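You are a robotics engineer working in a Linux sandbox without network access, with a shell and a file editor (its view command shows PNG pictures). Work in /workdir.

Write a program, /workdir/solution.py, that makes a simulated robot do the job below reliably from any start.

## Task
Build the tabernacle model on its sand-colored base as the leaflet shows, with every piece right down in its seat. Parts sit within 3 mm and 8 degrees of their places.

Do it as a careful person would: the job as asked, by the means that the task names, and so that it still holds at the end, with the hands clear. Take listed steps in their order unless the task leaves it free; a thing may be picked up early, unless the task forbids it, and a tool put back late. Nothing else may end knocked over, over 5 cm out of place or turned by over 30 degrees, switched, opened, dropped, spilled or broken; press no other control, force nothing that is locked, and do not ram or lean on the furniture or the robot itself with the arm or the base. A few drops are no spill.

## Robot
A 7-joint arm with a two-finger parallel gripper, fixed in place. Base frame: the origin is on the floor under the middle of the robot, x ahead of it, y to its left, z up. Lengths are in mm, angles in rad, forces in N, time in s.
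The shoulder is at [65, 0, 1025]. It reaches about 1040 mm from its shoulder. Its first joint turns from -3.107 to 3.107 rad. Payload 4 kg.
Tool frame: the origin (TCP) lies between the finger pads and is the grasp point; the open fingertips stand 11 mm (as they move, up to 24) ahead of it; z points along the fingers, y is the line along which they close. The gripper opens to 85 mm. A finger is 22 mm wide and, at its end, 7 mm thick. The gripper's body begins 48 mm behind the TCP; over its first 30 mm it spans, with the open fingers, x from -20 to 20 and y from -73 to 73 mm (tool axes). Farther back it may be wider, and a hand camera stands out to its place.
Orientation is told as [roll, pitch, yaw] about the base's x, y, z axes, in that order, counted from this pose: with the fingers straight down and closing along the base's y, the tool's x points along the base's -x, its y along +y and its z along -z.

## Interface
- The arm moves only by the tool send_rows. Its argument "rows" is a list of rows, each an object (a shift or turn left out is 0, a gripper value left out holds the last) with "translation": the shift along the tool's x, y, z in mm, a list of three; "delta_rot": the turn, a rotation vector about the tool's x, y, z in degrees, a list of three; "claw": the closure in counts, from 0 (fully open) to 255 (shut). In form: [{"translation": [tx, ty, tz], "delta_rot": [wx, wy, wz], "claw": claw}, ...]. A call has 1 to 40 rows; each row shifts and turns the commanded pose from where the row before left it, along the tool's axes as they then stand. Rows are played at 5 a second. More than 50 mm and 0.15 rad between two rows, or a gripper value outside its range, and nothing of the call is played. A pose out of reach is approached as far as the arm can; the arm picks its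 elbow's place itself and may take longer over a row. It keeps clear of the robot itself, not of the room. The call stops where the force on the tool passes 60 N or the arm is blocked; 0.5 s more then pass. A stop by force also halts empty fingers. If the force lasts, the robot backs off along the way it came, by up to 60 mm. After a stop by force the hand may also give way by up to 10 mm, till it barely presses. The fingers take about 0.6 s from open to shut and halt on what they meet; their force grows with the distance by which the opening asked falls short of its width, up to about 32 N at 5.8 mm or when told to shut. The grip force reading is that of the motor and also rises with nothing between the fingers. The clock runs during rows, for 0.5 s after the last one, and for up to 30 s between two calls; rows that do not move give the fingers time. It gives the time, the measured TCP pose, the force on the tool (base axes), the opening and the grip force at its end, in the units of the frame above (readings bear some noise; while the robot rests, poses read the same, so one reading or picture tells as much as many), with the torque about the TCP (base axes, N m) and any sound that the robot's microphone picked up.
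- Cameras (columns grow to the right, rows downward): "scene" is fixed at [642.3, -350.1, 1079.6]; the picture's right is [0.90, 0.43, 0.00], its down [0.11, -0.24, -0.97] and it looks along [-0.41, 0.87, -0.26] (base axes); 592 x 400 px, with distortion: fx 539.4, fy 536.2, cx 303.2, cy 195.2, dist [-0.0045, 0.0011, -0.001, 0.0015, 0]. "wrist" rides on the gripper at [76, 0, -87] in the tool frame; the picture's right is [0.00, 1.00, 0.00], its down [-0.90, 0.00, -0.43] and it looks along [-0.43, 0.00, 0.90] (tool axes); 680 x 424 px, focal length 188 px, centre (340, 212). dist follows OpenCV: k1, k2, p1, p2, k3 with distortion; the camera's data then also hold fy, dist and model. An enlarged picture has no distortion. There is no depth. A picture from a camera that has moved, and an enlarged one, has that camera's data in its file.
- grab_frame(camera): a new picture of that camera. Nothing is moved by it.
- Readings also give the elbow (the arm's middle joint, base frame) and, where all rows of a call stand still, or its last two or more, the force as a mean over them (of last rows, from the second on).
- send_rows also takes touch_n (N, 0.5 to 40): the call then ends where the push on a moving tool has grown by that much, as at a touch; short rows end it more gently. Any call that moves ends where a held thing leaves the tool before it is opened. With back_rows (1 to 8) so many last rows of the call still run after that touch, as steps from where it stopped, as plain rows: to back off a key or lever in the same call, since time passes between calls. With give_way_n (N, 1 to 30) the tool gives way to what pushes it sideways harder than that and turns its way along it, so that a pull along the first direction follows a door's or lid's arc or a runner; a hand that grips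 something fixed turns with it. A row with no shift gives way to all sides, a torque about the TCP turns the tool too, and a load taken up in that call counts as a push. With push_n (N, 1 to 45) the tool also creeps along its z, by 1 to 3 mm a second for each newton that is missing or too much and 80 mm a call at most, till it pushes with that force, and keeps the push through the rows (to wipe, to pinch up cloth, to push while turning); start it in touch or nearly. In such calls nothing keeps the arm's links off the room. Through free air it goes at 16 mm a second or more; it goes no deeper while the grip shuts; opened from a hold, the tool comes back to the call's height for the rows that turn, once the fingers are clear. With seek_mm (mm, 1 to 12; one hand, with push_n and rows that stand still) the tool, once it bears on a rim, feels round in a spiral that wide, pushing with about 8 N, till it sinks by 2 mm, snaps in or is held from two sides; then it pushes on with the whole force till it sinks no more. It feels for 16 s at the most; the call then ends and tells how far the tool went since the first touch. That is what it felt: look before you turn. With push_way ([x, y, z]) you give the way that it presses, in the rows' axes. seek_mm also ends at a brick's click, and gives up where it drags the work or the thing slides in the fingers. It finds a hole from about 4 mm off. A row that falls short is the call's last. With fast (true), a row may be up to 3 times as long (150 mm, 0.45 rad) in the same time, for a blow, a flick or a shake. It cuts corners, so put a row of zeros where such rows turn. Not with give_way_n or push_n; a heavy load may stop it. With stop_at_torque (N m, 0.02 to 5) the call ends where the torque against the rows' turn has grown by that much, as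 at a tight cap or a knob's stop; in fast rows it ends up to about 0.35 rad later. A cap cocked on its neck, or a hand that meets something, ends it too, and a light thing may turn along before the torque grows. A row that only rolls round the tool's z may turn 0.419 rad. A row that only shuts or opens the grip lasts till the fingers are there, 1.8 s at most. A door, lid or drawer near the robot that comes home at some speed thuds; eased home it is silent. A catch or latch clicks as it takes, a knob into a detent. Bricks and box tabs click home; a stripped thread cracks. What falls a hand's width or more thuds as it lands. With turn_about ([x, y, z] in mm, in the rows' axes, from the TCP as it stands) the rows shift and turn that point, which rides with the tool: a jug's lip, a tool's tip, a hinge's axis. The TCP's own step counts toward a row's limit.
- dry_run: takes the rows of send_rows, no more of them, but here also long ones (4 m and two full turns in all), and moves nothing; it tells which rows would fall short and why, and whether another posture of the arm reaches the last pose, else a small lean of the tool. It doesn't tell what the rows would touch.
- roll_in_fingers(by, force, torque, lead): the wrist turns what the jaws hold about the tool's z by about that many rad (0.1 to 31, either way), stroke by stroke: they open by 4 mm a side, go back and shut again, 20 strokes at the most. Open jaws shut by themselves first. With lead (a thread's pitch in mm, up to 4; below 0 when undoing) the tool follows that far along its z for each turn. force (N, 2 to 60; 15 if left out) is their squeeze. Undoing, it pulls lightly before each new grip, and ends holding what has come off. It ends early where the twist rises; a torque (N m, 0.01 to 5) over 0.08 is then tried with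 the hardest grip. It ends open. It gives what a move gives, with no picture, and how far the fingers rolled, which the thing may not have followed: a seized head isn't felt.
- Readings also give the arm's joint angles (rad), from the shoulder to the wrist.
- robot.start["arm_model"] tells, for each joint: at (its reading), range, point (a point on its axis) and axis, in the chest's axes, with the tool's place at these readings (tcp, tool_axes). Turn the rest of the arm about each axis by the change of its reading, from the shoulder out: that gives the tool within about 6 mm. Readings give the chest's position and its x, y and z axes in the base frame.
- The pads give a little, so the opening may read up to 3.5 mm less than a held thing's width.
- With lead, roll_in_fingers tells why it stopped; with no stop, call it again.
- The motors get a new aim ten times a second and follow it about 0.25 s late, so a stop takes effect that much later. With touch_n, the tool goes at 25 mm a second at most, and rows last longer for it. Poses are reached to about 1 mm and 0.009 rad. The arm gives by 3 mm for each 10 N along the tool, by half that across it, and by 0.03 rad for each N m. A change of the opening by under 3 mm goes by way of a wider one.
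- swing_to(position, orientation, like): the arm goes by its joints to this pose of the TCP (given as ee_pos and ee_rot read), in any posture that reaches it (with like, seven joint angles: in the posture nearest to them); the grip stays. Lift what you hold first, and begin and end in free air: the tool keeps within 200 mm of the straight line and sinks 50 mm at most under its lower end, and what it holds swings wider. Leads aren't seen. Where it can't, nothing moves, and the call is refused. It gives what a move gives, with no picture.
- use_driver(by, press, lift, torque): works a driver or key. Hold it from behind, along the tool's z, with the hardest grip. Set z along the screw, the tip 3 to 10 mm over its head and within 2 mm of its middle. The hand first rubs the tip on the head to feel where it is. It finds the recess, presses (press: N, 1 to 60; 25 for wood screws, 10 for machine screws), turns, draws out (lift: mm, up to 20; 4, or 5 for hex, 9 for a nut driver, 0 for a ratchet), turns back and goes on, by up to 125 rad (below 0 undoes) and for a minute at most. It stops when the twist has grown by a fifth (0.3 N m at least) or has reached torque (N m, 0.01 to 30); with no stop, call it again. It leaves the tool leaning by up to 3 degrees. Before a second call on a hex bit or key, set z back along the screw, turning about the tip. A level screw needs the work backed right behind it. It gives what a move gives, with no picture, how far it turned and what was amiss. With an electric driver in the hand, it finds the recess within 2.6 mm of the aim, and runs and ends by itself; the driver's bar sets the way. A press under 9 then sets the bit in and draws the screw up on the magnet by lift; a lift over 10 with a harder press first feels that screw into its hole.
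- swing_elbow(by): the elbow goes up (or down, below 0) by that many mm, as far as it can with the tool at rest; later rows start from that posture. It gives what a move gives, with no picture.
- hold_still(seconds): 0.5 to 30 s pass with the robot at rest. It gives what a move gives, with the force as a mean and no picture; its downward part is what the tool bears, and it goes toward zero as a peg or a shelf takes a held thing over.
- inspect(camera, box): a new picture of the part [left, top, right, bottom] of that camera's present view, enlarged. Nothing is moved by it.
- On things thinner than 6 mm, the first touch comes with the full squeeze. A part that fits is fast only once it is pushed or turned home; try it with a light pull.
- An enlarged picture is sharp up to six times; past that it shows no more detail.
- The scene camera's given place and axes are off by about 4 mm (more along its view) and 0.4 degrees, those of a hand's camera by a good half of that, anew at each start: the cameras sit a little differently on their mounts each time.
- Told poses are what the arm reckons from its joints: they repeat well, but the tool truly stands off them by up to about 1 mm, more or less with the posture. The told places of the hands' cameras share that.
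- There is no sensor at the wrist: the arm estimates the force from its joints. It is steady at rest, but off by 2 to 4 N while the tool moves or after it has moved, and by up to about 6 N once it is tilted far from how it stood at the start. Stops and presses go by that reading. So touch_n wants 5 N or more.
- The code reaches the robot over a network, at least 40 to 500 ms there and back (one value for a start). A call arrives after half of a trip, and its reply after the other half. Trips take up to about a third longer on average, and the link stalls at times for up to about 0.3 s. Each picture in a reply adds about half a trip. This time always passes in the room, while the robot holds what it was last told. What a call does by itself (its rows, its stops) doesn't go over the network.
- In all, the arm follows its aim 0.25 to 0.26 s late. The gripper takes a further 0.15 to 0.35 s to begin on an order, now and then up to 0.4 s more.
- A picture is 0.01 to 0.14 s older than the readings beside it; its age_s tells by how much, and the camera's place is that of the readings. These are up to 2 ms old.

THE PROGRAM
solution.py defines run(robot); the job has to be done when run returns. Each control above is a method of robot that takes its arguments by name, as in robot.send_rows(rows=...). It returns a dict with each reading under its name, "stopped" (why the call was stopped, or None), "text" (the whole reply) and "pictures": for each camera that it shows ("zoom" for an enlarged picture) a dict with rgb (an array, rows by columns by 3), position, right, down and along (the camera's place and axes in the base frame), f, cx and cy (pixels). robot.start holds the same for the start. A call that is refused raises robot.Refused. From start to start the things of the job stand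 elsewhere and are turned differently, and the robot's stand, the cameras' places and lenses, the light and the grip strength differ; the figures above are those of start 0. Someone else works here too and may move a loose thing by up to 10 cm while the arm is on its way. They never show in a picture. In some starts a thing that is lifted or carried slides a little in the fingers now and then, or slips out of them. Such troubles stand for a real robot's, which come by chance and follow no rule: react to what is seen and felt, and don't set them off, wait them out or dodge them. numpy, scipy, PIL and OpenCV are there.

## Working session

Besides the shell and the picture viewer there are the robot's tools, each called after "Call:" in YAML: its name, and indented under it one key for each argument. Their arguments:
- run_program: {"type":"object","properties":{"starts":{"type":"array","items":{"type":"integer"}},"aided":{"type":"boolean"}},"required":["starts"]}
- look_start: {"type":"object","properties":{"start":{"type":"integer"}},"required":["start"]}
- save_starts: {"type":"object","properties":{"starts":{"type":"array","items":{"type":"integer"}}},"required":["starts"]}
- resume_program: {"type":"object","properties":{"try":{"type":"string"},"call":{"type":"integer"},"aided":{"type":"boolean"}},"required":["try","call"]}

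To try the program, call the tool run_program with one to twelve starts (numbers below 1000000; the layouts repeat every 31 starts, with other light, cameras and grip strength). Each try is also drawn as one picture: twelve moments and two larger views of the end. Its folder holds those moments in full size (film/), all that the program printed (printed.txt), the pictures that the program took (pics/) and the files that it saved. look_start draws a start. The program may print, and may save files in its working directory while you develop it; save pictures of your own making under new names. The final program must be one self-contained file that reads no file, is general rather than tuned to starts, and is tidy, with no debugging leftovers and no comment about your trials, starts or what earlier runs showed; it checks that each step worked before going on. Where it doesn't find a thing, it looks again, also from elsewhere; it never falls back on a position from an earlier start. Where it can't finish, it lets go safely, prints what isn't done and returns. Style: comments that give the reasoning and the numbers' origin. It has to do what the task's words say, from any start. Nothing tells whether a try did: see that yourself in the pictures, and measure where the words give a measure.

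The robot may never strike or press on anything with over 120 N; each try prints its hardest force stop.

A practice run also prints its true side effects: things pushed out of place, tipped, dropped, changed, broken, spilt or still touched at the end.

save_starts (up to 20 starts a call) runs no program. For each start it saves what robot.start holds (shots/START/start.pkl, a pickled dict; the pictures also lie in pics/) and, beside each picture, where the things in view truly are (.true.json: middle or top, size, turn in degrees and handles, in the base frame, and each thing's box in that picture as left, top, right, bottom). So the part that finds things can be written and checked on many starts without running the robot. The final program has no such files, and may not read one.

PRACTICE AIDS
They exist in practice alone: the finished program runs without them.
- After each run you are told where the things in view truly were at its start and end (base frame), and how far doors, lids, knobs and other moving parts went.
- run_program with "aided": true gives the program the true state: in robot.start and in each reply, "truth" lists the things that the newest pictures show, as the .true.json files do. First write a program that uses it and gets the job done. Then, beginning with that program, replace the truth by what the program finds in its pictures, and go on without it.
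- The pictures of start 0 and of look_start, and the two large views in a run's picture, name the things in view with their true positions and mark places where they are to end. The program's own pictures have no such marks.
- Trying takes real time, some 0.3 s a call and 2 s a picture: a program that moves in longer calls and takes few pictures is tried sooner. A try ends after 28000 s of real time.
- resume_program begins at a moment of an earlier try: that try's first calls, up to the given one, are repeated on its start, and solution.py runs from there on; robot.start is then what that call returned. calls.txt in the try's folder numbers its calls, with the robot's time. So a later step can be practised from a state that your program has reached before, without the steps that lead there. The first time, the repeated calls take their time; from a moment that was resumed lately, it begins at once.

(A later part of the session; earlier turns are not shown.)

```bash
cd /workdir; wc -l src/*.py dev/tail.py; cat src/a_geometry.py src/b_kit.py
```

```text
   235 src/a_geometry.py
   201 src/b_kit.py
   618 src/c_vision.py
   257 src/d_arm.py
   343 src/e_plan.py
   601 src/f_job.py
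   139 dev/tail.py
  2394 total
"""Builds the tabernacle model: finds the base and the pieces with the hand camera and seats them in the leaflet's order.

Lengths are in mm. A pose is a 4 x 4 matrix. Every piece is described by convex solids; the same description serves
to recognise it, to measure its pose (on the table, in the fingers, in its seat) and to keep the hand clear of it.
"""
import contextlib
import functools
import itertools
from dataclasses import dataclass, field, replace

import cv2
import numpy as np
from scipy.ndimage import gaussian_filter, maximum_filter1d
from scipy.optimize import least_squares
from scipy.spatial import ConvexHull
from scipy.spatial.transform import Rotation

X, Y, Z = np.eye(3)
rad = np.radians
norm = np.linalg.norm


class Trouble(Exception):
    """A step didn't work; looking again may put it right."""


# ---------------------------------------------------------------------------------------------------------- poses

def pose(place=(0, 0, 0), turn=(0, 0, 0)):
    """The pose at this place, turned by a rotation vector or a rotation matrix."""
    T = np.eye(4)
    turn = np.asarray(turn, float)
    T[:3, :3] = turn if turn.ndim == 2 else cv2.Rodrigues(turn)[0]
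    T[:3, 3] = place
    return T


DOWN = pose(turn=np.diag([-1.0, 1, -1]))     # the tool at an orientation of [0, 0, 0]


def inverse(T):
    return pose(-T[:3, :3].T @ T[:3, 3], T[:3, :3].T)


def apply(T, points):
    return np.asarray(points, float) @ T[:3, :3].T + T[:3, 3]


def shifted(T, by):
    return pose(by) @ T


def turned_about(point, turn):
    return pose(point, turn) @ pose(-np.asarray(point, float))


def turn_between(A, B):
    """The rotation vector from pose A to pose B, in A's axes."""
    return Rotation.from_matrix(A[:3, :3].T @ B[:3, :3]).as_rotvec()


def turn_onto(a, b):
    """The shortest rotation vector that takes direction a to direction b."""
    axis = np.cross(a, b)
    return unit(axis if norm(axis) > 1e-6 else Y) * np.arctan2(norm(axis), a @ b)


def tilt_of(T):
    return np.degrees(np.arccos(np.clip(T[2, 2], -1, 1)))


def heading(T):
    return np.arctan2(T[1, 0], T[0, 0])


def wrapped(angle):
    return (angle + np.pi) % (2 * np.pi) - np.pi


def unit(v):
    return v / np.maximum(norm(v, axis=-1, keepdims=True), 1e-9)


def thinned(points, spacing):
    return points[np.unique(np.round(points / spacing), axis=0, return_index=True)[1]]


# --------------------------------------------------------------------------------------------------------- shapes

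ROOM_ENOUGH = 12.0      # gaps wider than this are all the same


class Solid:
    """The convex hull of some points, with its faces and with sample points along its edges."""

    def __init__(self, points, plain=True, spacing=1.5):
        self.plain = plain      # of the piece's main colour
        hull = ConvexHull(points)
        self.corners, self.volume = hull.points[hull.vertices], hull.volume
        self.planes = np.unique(hull.equations.round(5) + 0.0, axis=0)
        edges = []
        for i, (face, neighbours) in enumerate(zip(hull.simplices, hull.neighbors)):
            for k, j in enumerate(neighbours):
                n1, n2 = hull.equations[i, :3], hull.equations[j, :3]
                if j > i and n1 @ n2 < 0.9999:
                    a, b = hull.points[np.delete(face, k)]
                    count = max(1, round(norm(b - a) / spacing))
                    edges += [(a + (b - a) * (s + 0.5) / count, unit(b - a), n1, n2) for s in range(count)]
        self.edges = np.array(edges)

    def depth(self, points):
        """How far points lie outside the solid; below zero inside."""
        return (points @ self.planes[:, :3].T + self.planes[:, 3]).max(axis=1)

    def hides(self, points, eye):
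        """Which lines of sight from the points to the eye pass through the solid."""
        out = points @ self.planes[:, :3].T + self.planes[:, 3] + 0.02
        rate = (self.planes[:, :3] @ eye + self.planes[:, 3] + 0.02) - out
        with np.errstate(divide='ignore', invalid='ignore'):
            cut = -out / rate
        enters = np.where(rate < 0, cut, 0).max(axis=1)
        leaves = np.where(rate >= 0, cut, 1).min(axis=1)
        return np.maximum(enters, 0) < np.minimum(leaves, 1)


def span(s):
    return (-s / 2, s / 2) if np.isscalar(s) else s


def box(x, y, z, plain=True, spacing=1.5):
    """Each extent is a (from, to) pair, or a size centred on zero."""
    return Solid(list(itertools.product(span(x), span(y), span(z))), plain, spacing)


def lathe(profile, at=(0, 0), plain=True):
    """A solid of revolution about the vertical through `at`, from (diameter, height) pairs."""
    sides = 24 if max(profile)[0] > 8 else 12
    angles = np.arange(sides) * 2 * np.pi / sides
    grow = 1 / np.cos(np.pi / sides) ** 0.7      # so that the polygon's mean radius is the circle's
    return Solid([(at[0] + grow * d / 2 * np.cos(a), at[1] + grow * d / 2 * np.sin(a), z)
                  for d, z in profile for a in angles], plain)


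def outline(shape, at, z, spacing=2.0):
    """Edge samples of a flat rectangle (two sizes) or circle (a diameter), running anticlockwise."""
    if np.isscalar(shape):
        angles = np.linspace(0, 2 * np.pi, max(10, round(np.pi * shape / spacing)), endpoint=False)
        points = [(shape / 2 * np.array([np.cos(a), np.sin(a), 0]), (-np.sin(a), np.cos(a), 0)) for a in angles]
    else:
        corners = np.array([(1, 1, 0), (-1, 1, 0), (-1, -1, 0), (1, -1, 0)]) * (*shape, 0) / 2
        points = []
        for a, b in zip(corners, np.roll(corners, -1, axis=0)):
            count = max(2, round(norm(b - a) / spacing))
            points += [(a + (b - a) * (s + 1) / (count + 1), unit(b - a)) for s in range(count)]
    return np.array([(p + (*at, z), t, Z, Z) for p, t in points])


class Shape:
    """Solids, with marks on them (painted fields, mouths of holes) and creases, which show by their shade alone.

    pitch is given where the looks repeat along the length.
    """

    def __init__(self, colour, solids, marks=(), only_marks=False, creases=(), pitch=0.0):
        self.colour, self.solids, self.pitch = colour, solids, pitch
        edges = [*creases, *marks]
        for solid in [] if only_marks else solids:
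            free = np.ones(len(solid.edges), bool)
            for other in solids:
                if other is not solid:
                    free &= other.depth(solid.edges[:, 0]) > 0.05
            edges.append(solid.edges[free])
        self.points, self.tangents, self.n1, self.n2 = np.concatenate(edges).transpose(1, 0, 2)
        self.dark = np.arange(len(self.points)) < sum(map(len, creases))
        bend = (self.n1 * self.n2).sum(axis=1)
        # The facets of round things show only on their outline.
        self.sharp = (bend > 0.9999) | ((bend < 0.6) & (not only_marks))
        self.corners = np.concatenate([s.corners for s in solids])
        self.low, self.high = self.corners.min(axis=0), self.corners.max(axis=0)
        self.middle = (self.low + self.high) / 2
        self.radius = norm(self.corners - self.middle, axis=1).max()

    def above(self, z):
        """What shows of the shape when it stands in a hole this deep."""
        solids = [Solid(np.maximum(s.corners, (-np.inf, -np.inf, z)), s.plain) if s.corners[:, 2].min() < z else s
                  for s in self.solids if s.corners[:, 2].max() > z + 0.1]
        part = Shape(self.colour, solids, pitch=self.pitch)
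        for name in ('points', 'tangents', 'n1', 'n2', 'sharp', 'dark'):
            setattr(part, name, getattr(self, name)[self.points[:, 2] > z - 0.01])
        return part

    def undersides(self):
        """The directions, in the shape's axes, that can point down at rest; each with the angle at which it tips."""
        mass_centre = np.average([s.corners.mean(axis=0) for s in self.solids], 0, [s.volume for s in self.solids])
        planes = Solid(self.corners, spacing=10).planes
        # The weight bears on that face of the hull which a plumb line from the centre of mass meets first.
        nearness = planes[:, :3] / -(planes[:, :3] @ mass_centre + planes[:, 3])[:, None]
        tipping = [np.arcsin((unit(near - nearness[planes[:, :3] @ n < 0.9999]) @ n).min().clip(-1, 1))
                   for n, near in zip(planes[:, :3], nearness)]
        return [(n, angle) for n, angle in zip(planes[:, :3], np.degrees(tipping)) if angle > 2]

    def hides(self, points, eye):
        hidden = np.zeros(len(points), bool)
        ray = unit(points - eye)
        near = norm(np.cross(self.middle - eye, ray), axis=1) < self.radius
        if near.any():
            hidden[near] = np.any([s.hides(points[near], eye) for s in self.solids], axis=0)
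        return hidden

    def distance(self, points):
        """From the shape to the nearest of these points, up to ROOM_ENOUGH."""
        near = points[np.all((points > self.low - ROOM_ENOUGH) & (points < self.high + ROOM_ENOUGH), axis=1)]
        return min(ROOM_ENOUGH, *[s.depth(near).min() for s in self.solids]) if len(near) else ROOM_ENOUGH

    def edges_seen_from(self, eye):
        sight = unit(eye - self.points)
        f1, f2 = (self.n1 * sight).sum(axis=1), (self.n2 * sight).sum(axis=1)
        index = np.flatnonzero(((f1 > 0) != (f2 > 0)) | ((f1 > 0) & self.sharp))
        return index[~self.hides(self.points[index], eye)]


def lowest(things):
    return min((shape.corners @ T[2, :3]).min() + T[2, 3] for shape, T in things)


def gap(movers, things):
    """The least room between two sets of (shape, pose) pairs; below zero if they overlap."""
    least = ROOM_ENOUGH
    for (a, A), (b, B) in itertools.product(movers, things):
        if norm(apply(A, a.middle) - apply(B, b.middle)) < a.radius + b.radius + least:
            b_in_a = inverse(A) @ B
            least = min(least, a.distance(apply(b_in_a, b.points)), b.distance(apply(inverse(b_in_a), a.points)))
    return least


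# -------------------------------------------------------------------------------------------------------- the kit
# Sizes are those of the kit's parts. A piece's origin is the middle of its underside, its x runs along its length.

@dataclass(eq=False)
class Kind:
    name: str
    shape: Shape
    turns: int              # in how many turns about the vertical it looks the same; 0 if it is round
    plunge: float           # how far it goes down into its seat
    grips: list             # (width, turn of the closing line from the piece's y in degrees, height of the fingertips)
    holds: list             # for a fallen piece: (width, closing line, point between the pads)
    awkward: list           # more such holds, for where it leans on something or lies close beside it
    rest: float = 0.0       # height of its underside over the table where it is laid out
    slides: tuple = (0,)    # how far from its middle, along its length, it may be gripped

    def __post_init__(self):
        self.seated = self.shape.above(self.plunge)
        self.laid_out = self.shape.above(min(self.plunge, 10)) if self.rest else self.shape

    def undersides(self):
        """The shape's undersides, one of each set that look alike, the steadiest first."""
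        distinct = []
        for down, tipping in sorted(self.shape.undersides, key=lambda u: -u[1]):
            down = down if self.turns else np.array([norm(down[:2]), 0, down[2]])
            if all(apply(T, down) @ other < 0.995 for other, _ in distinct for T in self.likenesses(pose())):
                distinct.append((down, tipping))
        return distinct

    def likenesses(self, T):
        """The poses in which the piece looks just as it does at T."""
        count = self.turns or 16
        return [T @ pose(turn=Z * 2 * np.pi * i / count) for i in range(count)]

    def nearest_likeness(self, T, to):
        if self.turns:
            return min(self.likenesses(T), key=lambda like: norm(turn_between(to, like)))
        return pose(T[:3, 3], turn_onto(to[:3, 2], T[:3, 2])) @ pose(turn=to[:3, :3])


def both(*sizes):
    """Every choice of signs for these sizes."""
    return itertools.product(*[(s, -s) for s in sizes])


def lampstand_solids():
    solids = [box(22, 14, (0, 13)), box(3.4, 4.5, (13, 50))]
    for radius in (5.8, 11.6, 17.4):
        path = [(radius, 50)] + [(radius * np.cos(a), 45.5 - radius * np.sin(a))
                                 for a in np.linspace(0, np.pi, 5 if radius < 8 else 9)] + [(-radius, 50)]
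        rings = []
        for x, z in path:
            out = unit(np.array([x, 0, min(z - 45.5, 0)]))
            rings.append([(x, 0, z) + 2.1 * (np.cos(a) * out + np.sin(a) * Y) for a in np.arange(8) * np.pi / 4])
        solids += [Solid(a + b, spacing=3) for a, b in zip(rings, rings[1:])]
    return solids + [lathe([(4.8, 50), (5, 54)], (5.8 * i, 0)) for i in range(-3, 4)]


def wall_shape(length, planks):
    """Seen from the hand a wall is little more than its top, so its ends and the grooves there get many samples."""
    lines = [np.array([((x, y, 75), Y, Z, Z) for y in np.linspace(-1.8, 1.8, 8)])
             for x in np.linspace(-length / 2, length / 2, planks + 1)]
    return Shape('gold', [box(length, 6.7, (10, 75), spacing=4), box(length - 28, 6.7, (0.5, 10), spacing=4)],
                 [lines[0], lines[-1]] * 2, creases=lines[1:-1], pitch=length / planks)


def wall_faces(length):
    """Holds on a wall's two faces, near each of its edges."""
    return [(6.7, Y, (x, 0, z)) for x, z in ((0, 65), (0, 11), (length / 2 - 10, 42), (10 - length / 2, 42))]


def curtain_shape(colour):
    return Shape(colour, [box(74, 13, (52, 60)), box(42, 5, (0, 52))], [outline(7, (x, 0), 60, 1) for x in (-29, 29)])


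CHEST = Kind('ark chest', Shape(
    'gold', [box(34, 22, (0.5, 31))] + [box(54, (y - 1.4, y + 1.4), (14.1, 16.9)) for y in (-12.5, 12.5)],
    [outline((28.7, 16.7), (0, 0), 31)]), 2, 10, [(22, 0, 19.5), (34, 90, 19.5)],
    [(34, X, (0, 0, 24)), (34, X, (0, 0, 8)), (22, Y, (0, 0, 25)), (22, Y, (0, 0, 6)), (30.5, Z, (0, 0, 15.7))],
    [(30.5, Z, (x, 0, 15.7)) for x in (-12, 12)])
COVER = Kind('ark cover', Shape(
    'gold', [box(26, 14, (0.5, 7)), box(34, 22, (7, 15.5))] +
    [Solid([(s * x, y, z) for x, z in ((7.5, 15.5), (15.6, 15.5), (15, 24), (1.5, 30), (1.5, 27)) for y in (-4, 4)])
     for s in (-1, 1)]), 2, 7, [(8, 0, 17.5), (22, 0, 9), (34, 90, 9)], [(34, X, (0, 0, 11)), (22, Y, (0, 0, 11))],
    [(8, Y, (0, 0, 22)), (14, Y, (0, 0, 3.5)), (22, Y, (11, 0, 11)), (22, Y, (-11, 0, 11))])
LAMPSTAND = Kind('lampstand', Shape('gold', lampstand_solids()), 2, 10, [(4.8, 0, 32)],
                 [(39.5, X, (0, 0, 47)), (22, X, (0, 0, 8)), (14, Y, (0, 0, 8))],
                 [(4.8, Y, (x, 0, 46)) for x in (-11, 0, 11)] + [(54, Z, (0, 0, 27))])
TABLE = Kind('bread table', Shape(
    'gold', [box(30, 16, (0.5, 10)), box((9, 15), 14, (10, 22)), box((-15, -9), 14, (10, 22)), box(30, 16, (22, 31))] +
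    [lathe([(10.4, 31), (11, 34.5), (9.5, 36)], (x, 0), plain=False) for x in (-7, 7)]),
    2, 10, [(16, 0, 15), (30, 90, 15)], [(30, X, (0, 0, 20)), (16, Y, (0, 0, 26))],
    [(35.5, Z, (0, 0, 18.2)), (16, Y, (0, 0, 6)), (30, X, (0, 0, 6)), (30, X, (0, 0, 27))])
INCENSE = Kind('incense altar', Shape(
    'gold', [box(16, 16, (0.5, 36)), box(10, 10, (36, 36.2), plain=False)] +
    [lathe([(3.6, 36), (1.4, 40)], at) for at in both(6, 6)]), 4, 10, [(16, 0, 16)], [(16, Y, (0, 0, 22))],
    [(16, Y, (0, 0, 8)), (16, Y, (0, 0, 31)), (39.5, Z, (0, 0, 20.2))])
BRONZE = Kind('bronze altar', Shape(
    'copper', [box(38, 38, (0.5, 32)), box(32, 32, (32, 32.2), plain=False)] +
    [lathe([(4, 32), (1.6, 36)], at) for at in both(17, 17)]), 4, 10, [(38, 0, 14)], [(38, Y, (0, 0, 18))],
    [(38, Y, (x, 0, z)) for x in (-11, 11) for z in (8, 25)] + [(31.5, Z, (0, 12, 16.2))])
FOOT = Kind('laver foot', Shape(
    'copper', [lathe([(20, 0), (22, 1), (22, 14), (17, 16)]), lathe([(17, 16), (16.4, 28)])],
    [outline(11.5, (0, 0), 28, 1.5)]), 0, 10, [(16.5, 0, 17.5)], [(22, Y, (0, 0, 11))],
    [(16.5, Y, (0, 0, 23)), (28, Z, (0, 0, 14))])
BASIN = Kind('laver basin', Shape(
    'copper', [lathe([(9, 0.5), (9, 8)]), lathe([(18, 8), (30, 13), (30, 22)]),
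               lathe([(26, 22), (26, 22.1)], plain=False)]), 0, 8, [(30, 0, 10.5)], [(30, Y, (0, 0, 17))],
    [(21.5, Z, (0, 0, 11.2))], rest=4)
PILLAR = Kind('pillar', Shape(
    'gold', [lathe([(10, 0), (12, 1), (12, 68)]), lathe([(5, 68), (5, 77), (2, 80)])]),
    0, 10, [(12, 0, 44)], [(12, Y, (0, 0, 45))], [(12, Y, (0, 0, z)) for z in (12, 28, 61)] + [(80, Z, (0, 0, 40))], 6)
VEIL, SCREEN = (Kind(name, curtain_shape(colour), 2, 12, [(13, 0, 42)], [(74, X, (0, 0, 56)), (42, X, (0, 0, 35))],
                     [(13, Y, (x, 0, 56)) for x in (-29, 0, 29)] + [(5, Y, (0, 0, 10)), (60, Z, (0, 0, 30))], rest=6)
                for name, colour in (('veil', 'purple'), ('door screen', 'blue')))
SHORT_WALL = Kind('short wall', wall_shape(78, 6), 2, 10, [(6.7, 0, 60)],
                  [(78, X, (0, 0, 45)), (74.5, Z, (0, 0, 37.7))], wall_faces(78), 6, (0, 10, -10))
LONG_WALL = Kind('long wall', wall_shape(100, 8), 2, 10, [(6.7, 0, 60)],
                 [(74.5, Z, (x, 0, 37.7)) for x in (0, 20, -20)], wall_faces(100), 6,
                 (0, 7, -7, 15, -15, 25, -25, 35, -35))
FURNITURE = [CHEST, COVER, LAMPSTAND, TABLE, INCENSE, BRONZE, FOOT, BASIN]


@dataclass(eq=False)
class Seat:
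    kind: Kind
    place: tuple            # of the seated piece's origin, in the base's frame
    turn: float = 0         # degrees
    rim: object = None      # outer size of the pale rim round a seat in the base
    on: tuple = ()          # the seats of the pieces that carry this one

    @property
    def pose(self):
        return pose(self.place, Z * rad(self.turn))


def leaflet_order():
    """The seats in the order of the leaflet's steps.

    The base's frame has its origin in the middle of the top, x towards the bronze altar. Its seats are 10 deep.
    """
    chest = Seat(CHEST, (-116, 0, -10), 90, (29.8, 41.6))
    pillars = [Seat(PILLAR, (x, y, -10), 0, 19.7) for x in (-82, 41) for y in (29, -29)]
    foot = Seat(FOOT, (81, 0, -10), 0, 29.7)
    return [chest, Seat(COVER, (-116, 0, 14), 90, on=(chest,)),
            Seat(LAMPSTAND, (-5, -21, -10), 0, (29.8, 21.8)), Seat(TABLE, (-5, 21, -10), 0, (37.8, 23.8)),
            Seat(INCENSE, (-53, 0, -10), 0, (23.8, 23.8)),
            *pillars,
            Seat(VEIL, (-82, 0, 6), 90, on=tuple(pillars[:2])), Seat(SCREEN, (41, 0, 6), 90, on=tuple(pillars[2:])),
            Seat(BRONZE, (134, 0, -10), 0, (45.8, 45.8)), foot, Seat(BASIN, (81, 0, 10), on=(foot,)),
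            Seat(SHORT_WALL, (-148.5, 0, -10), 90, (14.6, 57.6)),
            *[Seat(LONG_WALL, (x, y, -10), 0, (79.8, 14.6)) for y in (46, -46) for x in (-103, -1)]]


BASE_HEIGHT = 18


def base_shape():
    """The marks run so that the sand colour is always on their left: round the top, and backwards round each rim.

    Where a side of the base is in view, the top's edge is no change of colour but a crease.
    """
    top = outline((330, 125), (0, 0), 0, 4)
    top[:, 3] = np.cross(top[:, 1], Z)
    rims = [outline(s.rim, s.place[:2], 0, 2.5) * [[1], [-1], [1], [1]] for s in leaflet_order() if s.rim]
    return Shape('sand', [box(330, 125, (-BASE_HEIGHT, 0))], [top] + rims, True, creases=[top[:, [0, 1, 3, 3]]])


BASE = base_shape()


# ------------------------------------------------------------------------------------------------------- the hand
# In the tool's frame. The outline follows the gripper's stated sizes and its linkage as the cameras show it.

CAMERA_ON_TOOL = pose((75.8, 0, -86.4), np.column_stack([Y, unit(np.array([-.9028, 0, -.43])),
                                                         unit(np.array([-.43, 0, .9028]))]))
WRIST = Shape(None, [lathe([(76, -140), (76, -98), (60, -78)]), box((-55, -30), 44, (-135, -84), spacing=4),
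                     box((60, 97), 30, (-135, -83), spacing=4), box((-45, 80), 92, (-160, -135), spacing=4),
                     box(84, 84, (-330, -160), spacing=8)])


def fingertips(width):
    """How far the fingertips stand ahead of the TCP: they swing on 57 mm links, from 11 when open to 24 when shut."""
    return np.sqrt(57.15 ** 2 - (width / 2 - 4.9) ** 2) - 32


@functools.lru_cache(None)
def fingers(width):
    inner, tip = width / 2, fingertips(width)
    knuckle = 64 + width / 8
    solids = [box(40, 76, (-98, -53), spacing=4)]
    for s in (-1, 1):
        back = ((6.5, 6.5), (11, 6.5), (13, 11), (13, 26), (17, 38), (6.5, 38))
        link = ((inner + 1, tip - 44, 19), (inner + 3, tip - 37.5, 14), (inner + 18, tip - 34, 14),
                (inner + 31, tip - 43, 14), (knuckle, -66, 14), (knuckle, -95, 14), (8, -95, 19.5), (8, -58, 19.5))
        solids += [box(22, (s * inner, s * (inner + 6.6)), (tip - 37.5, tip), spacing=2),
                   Solid([(x, s * (inner + y), tip - b) for y, b in back for x in (-7.5, 7.5)], spacing=2),
                   Solid([(x, s * y, z) for y, z, half in link for x in (-half, half)], spacing=3)]
    return Shape(None, solids)
```

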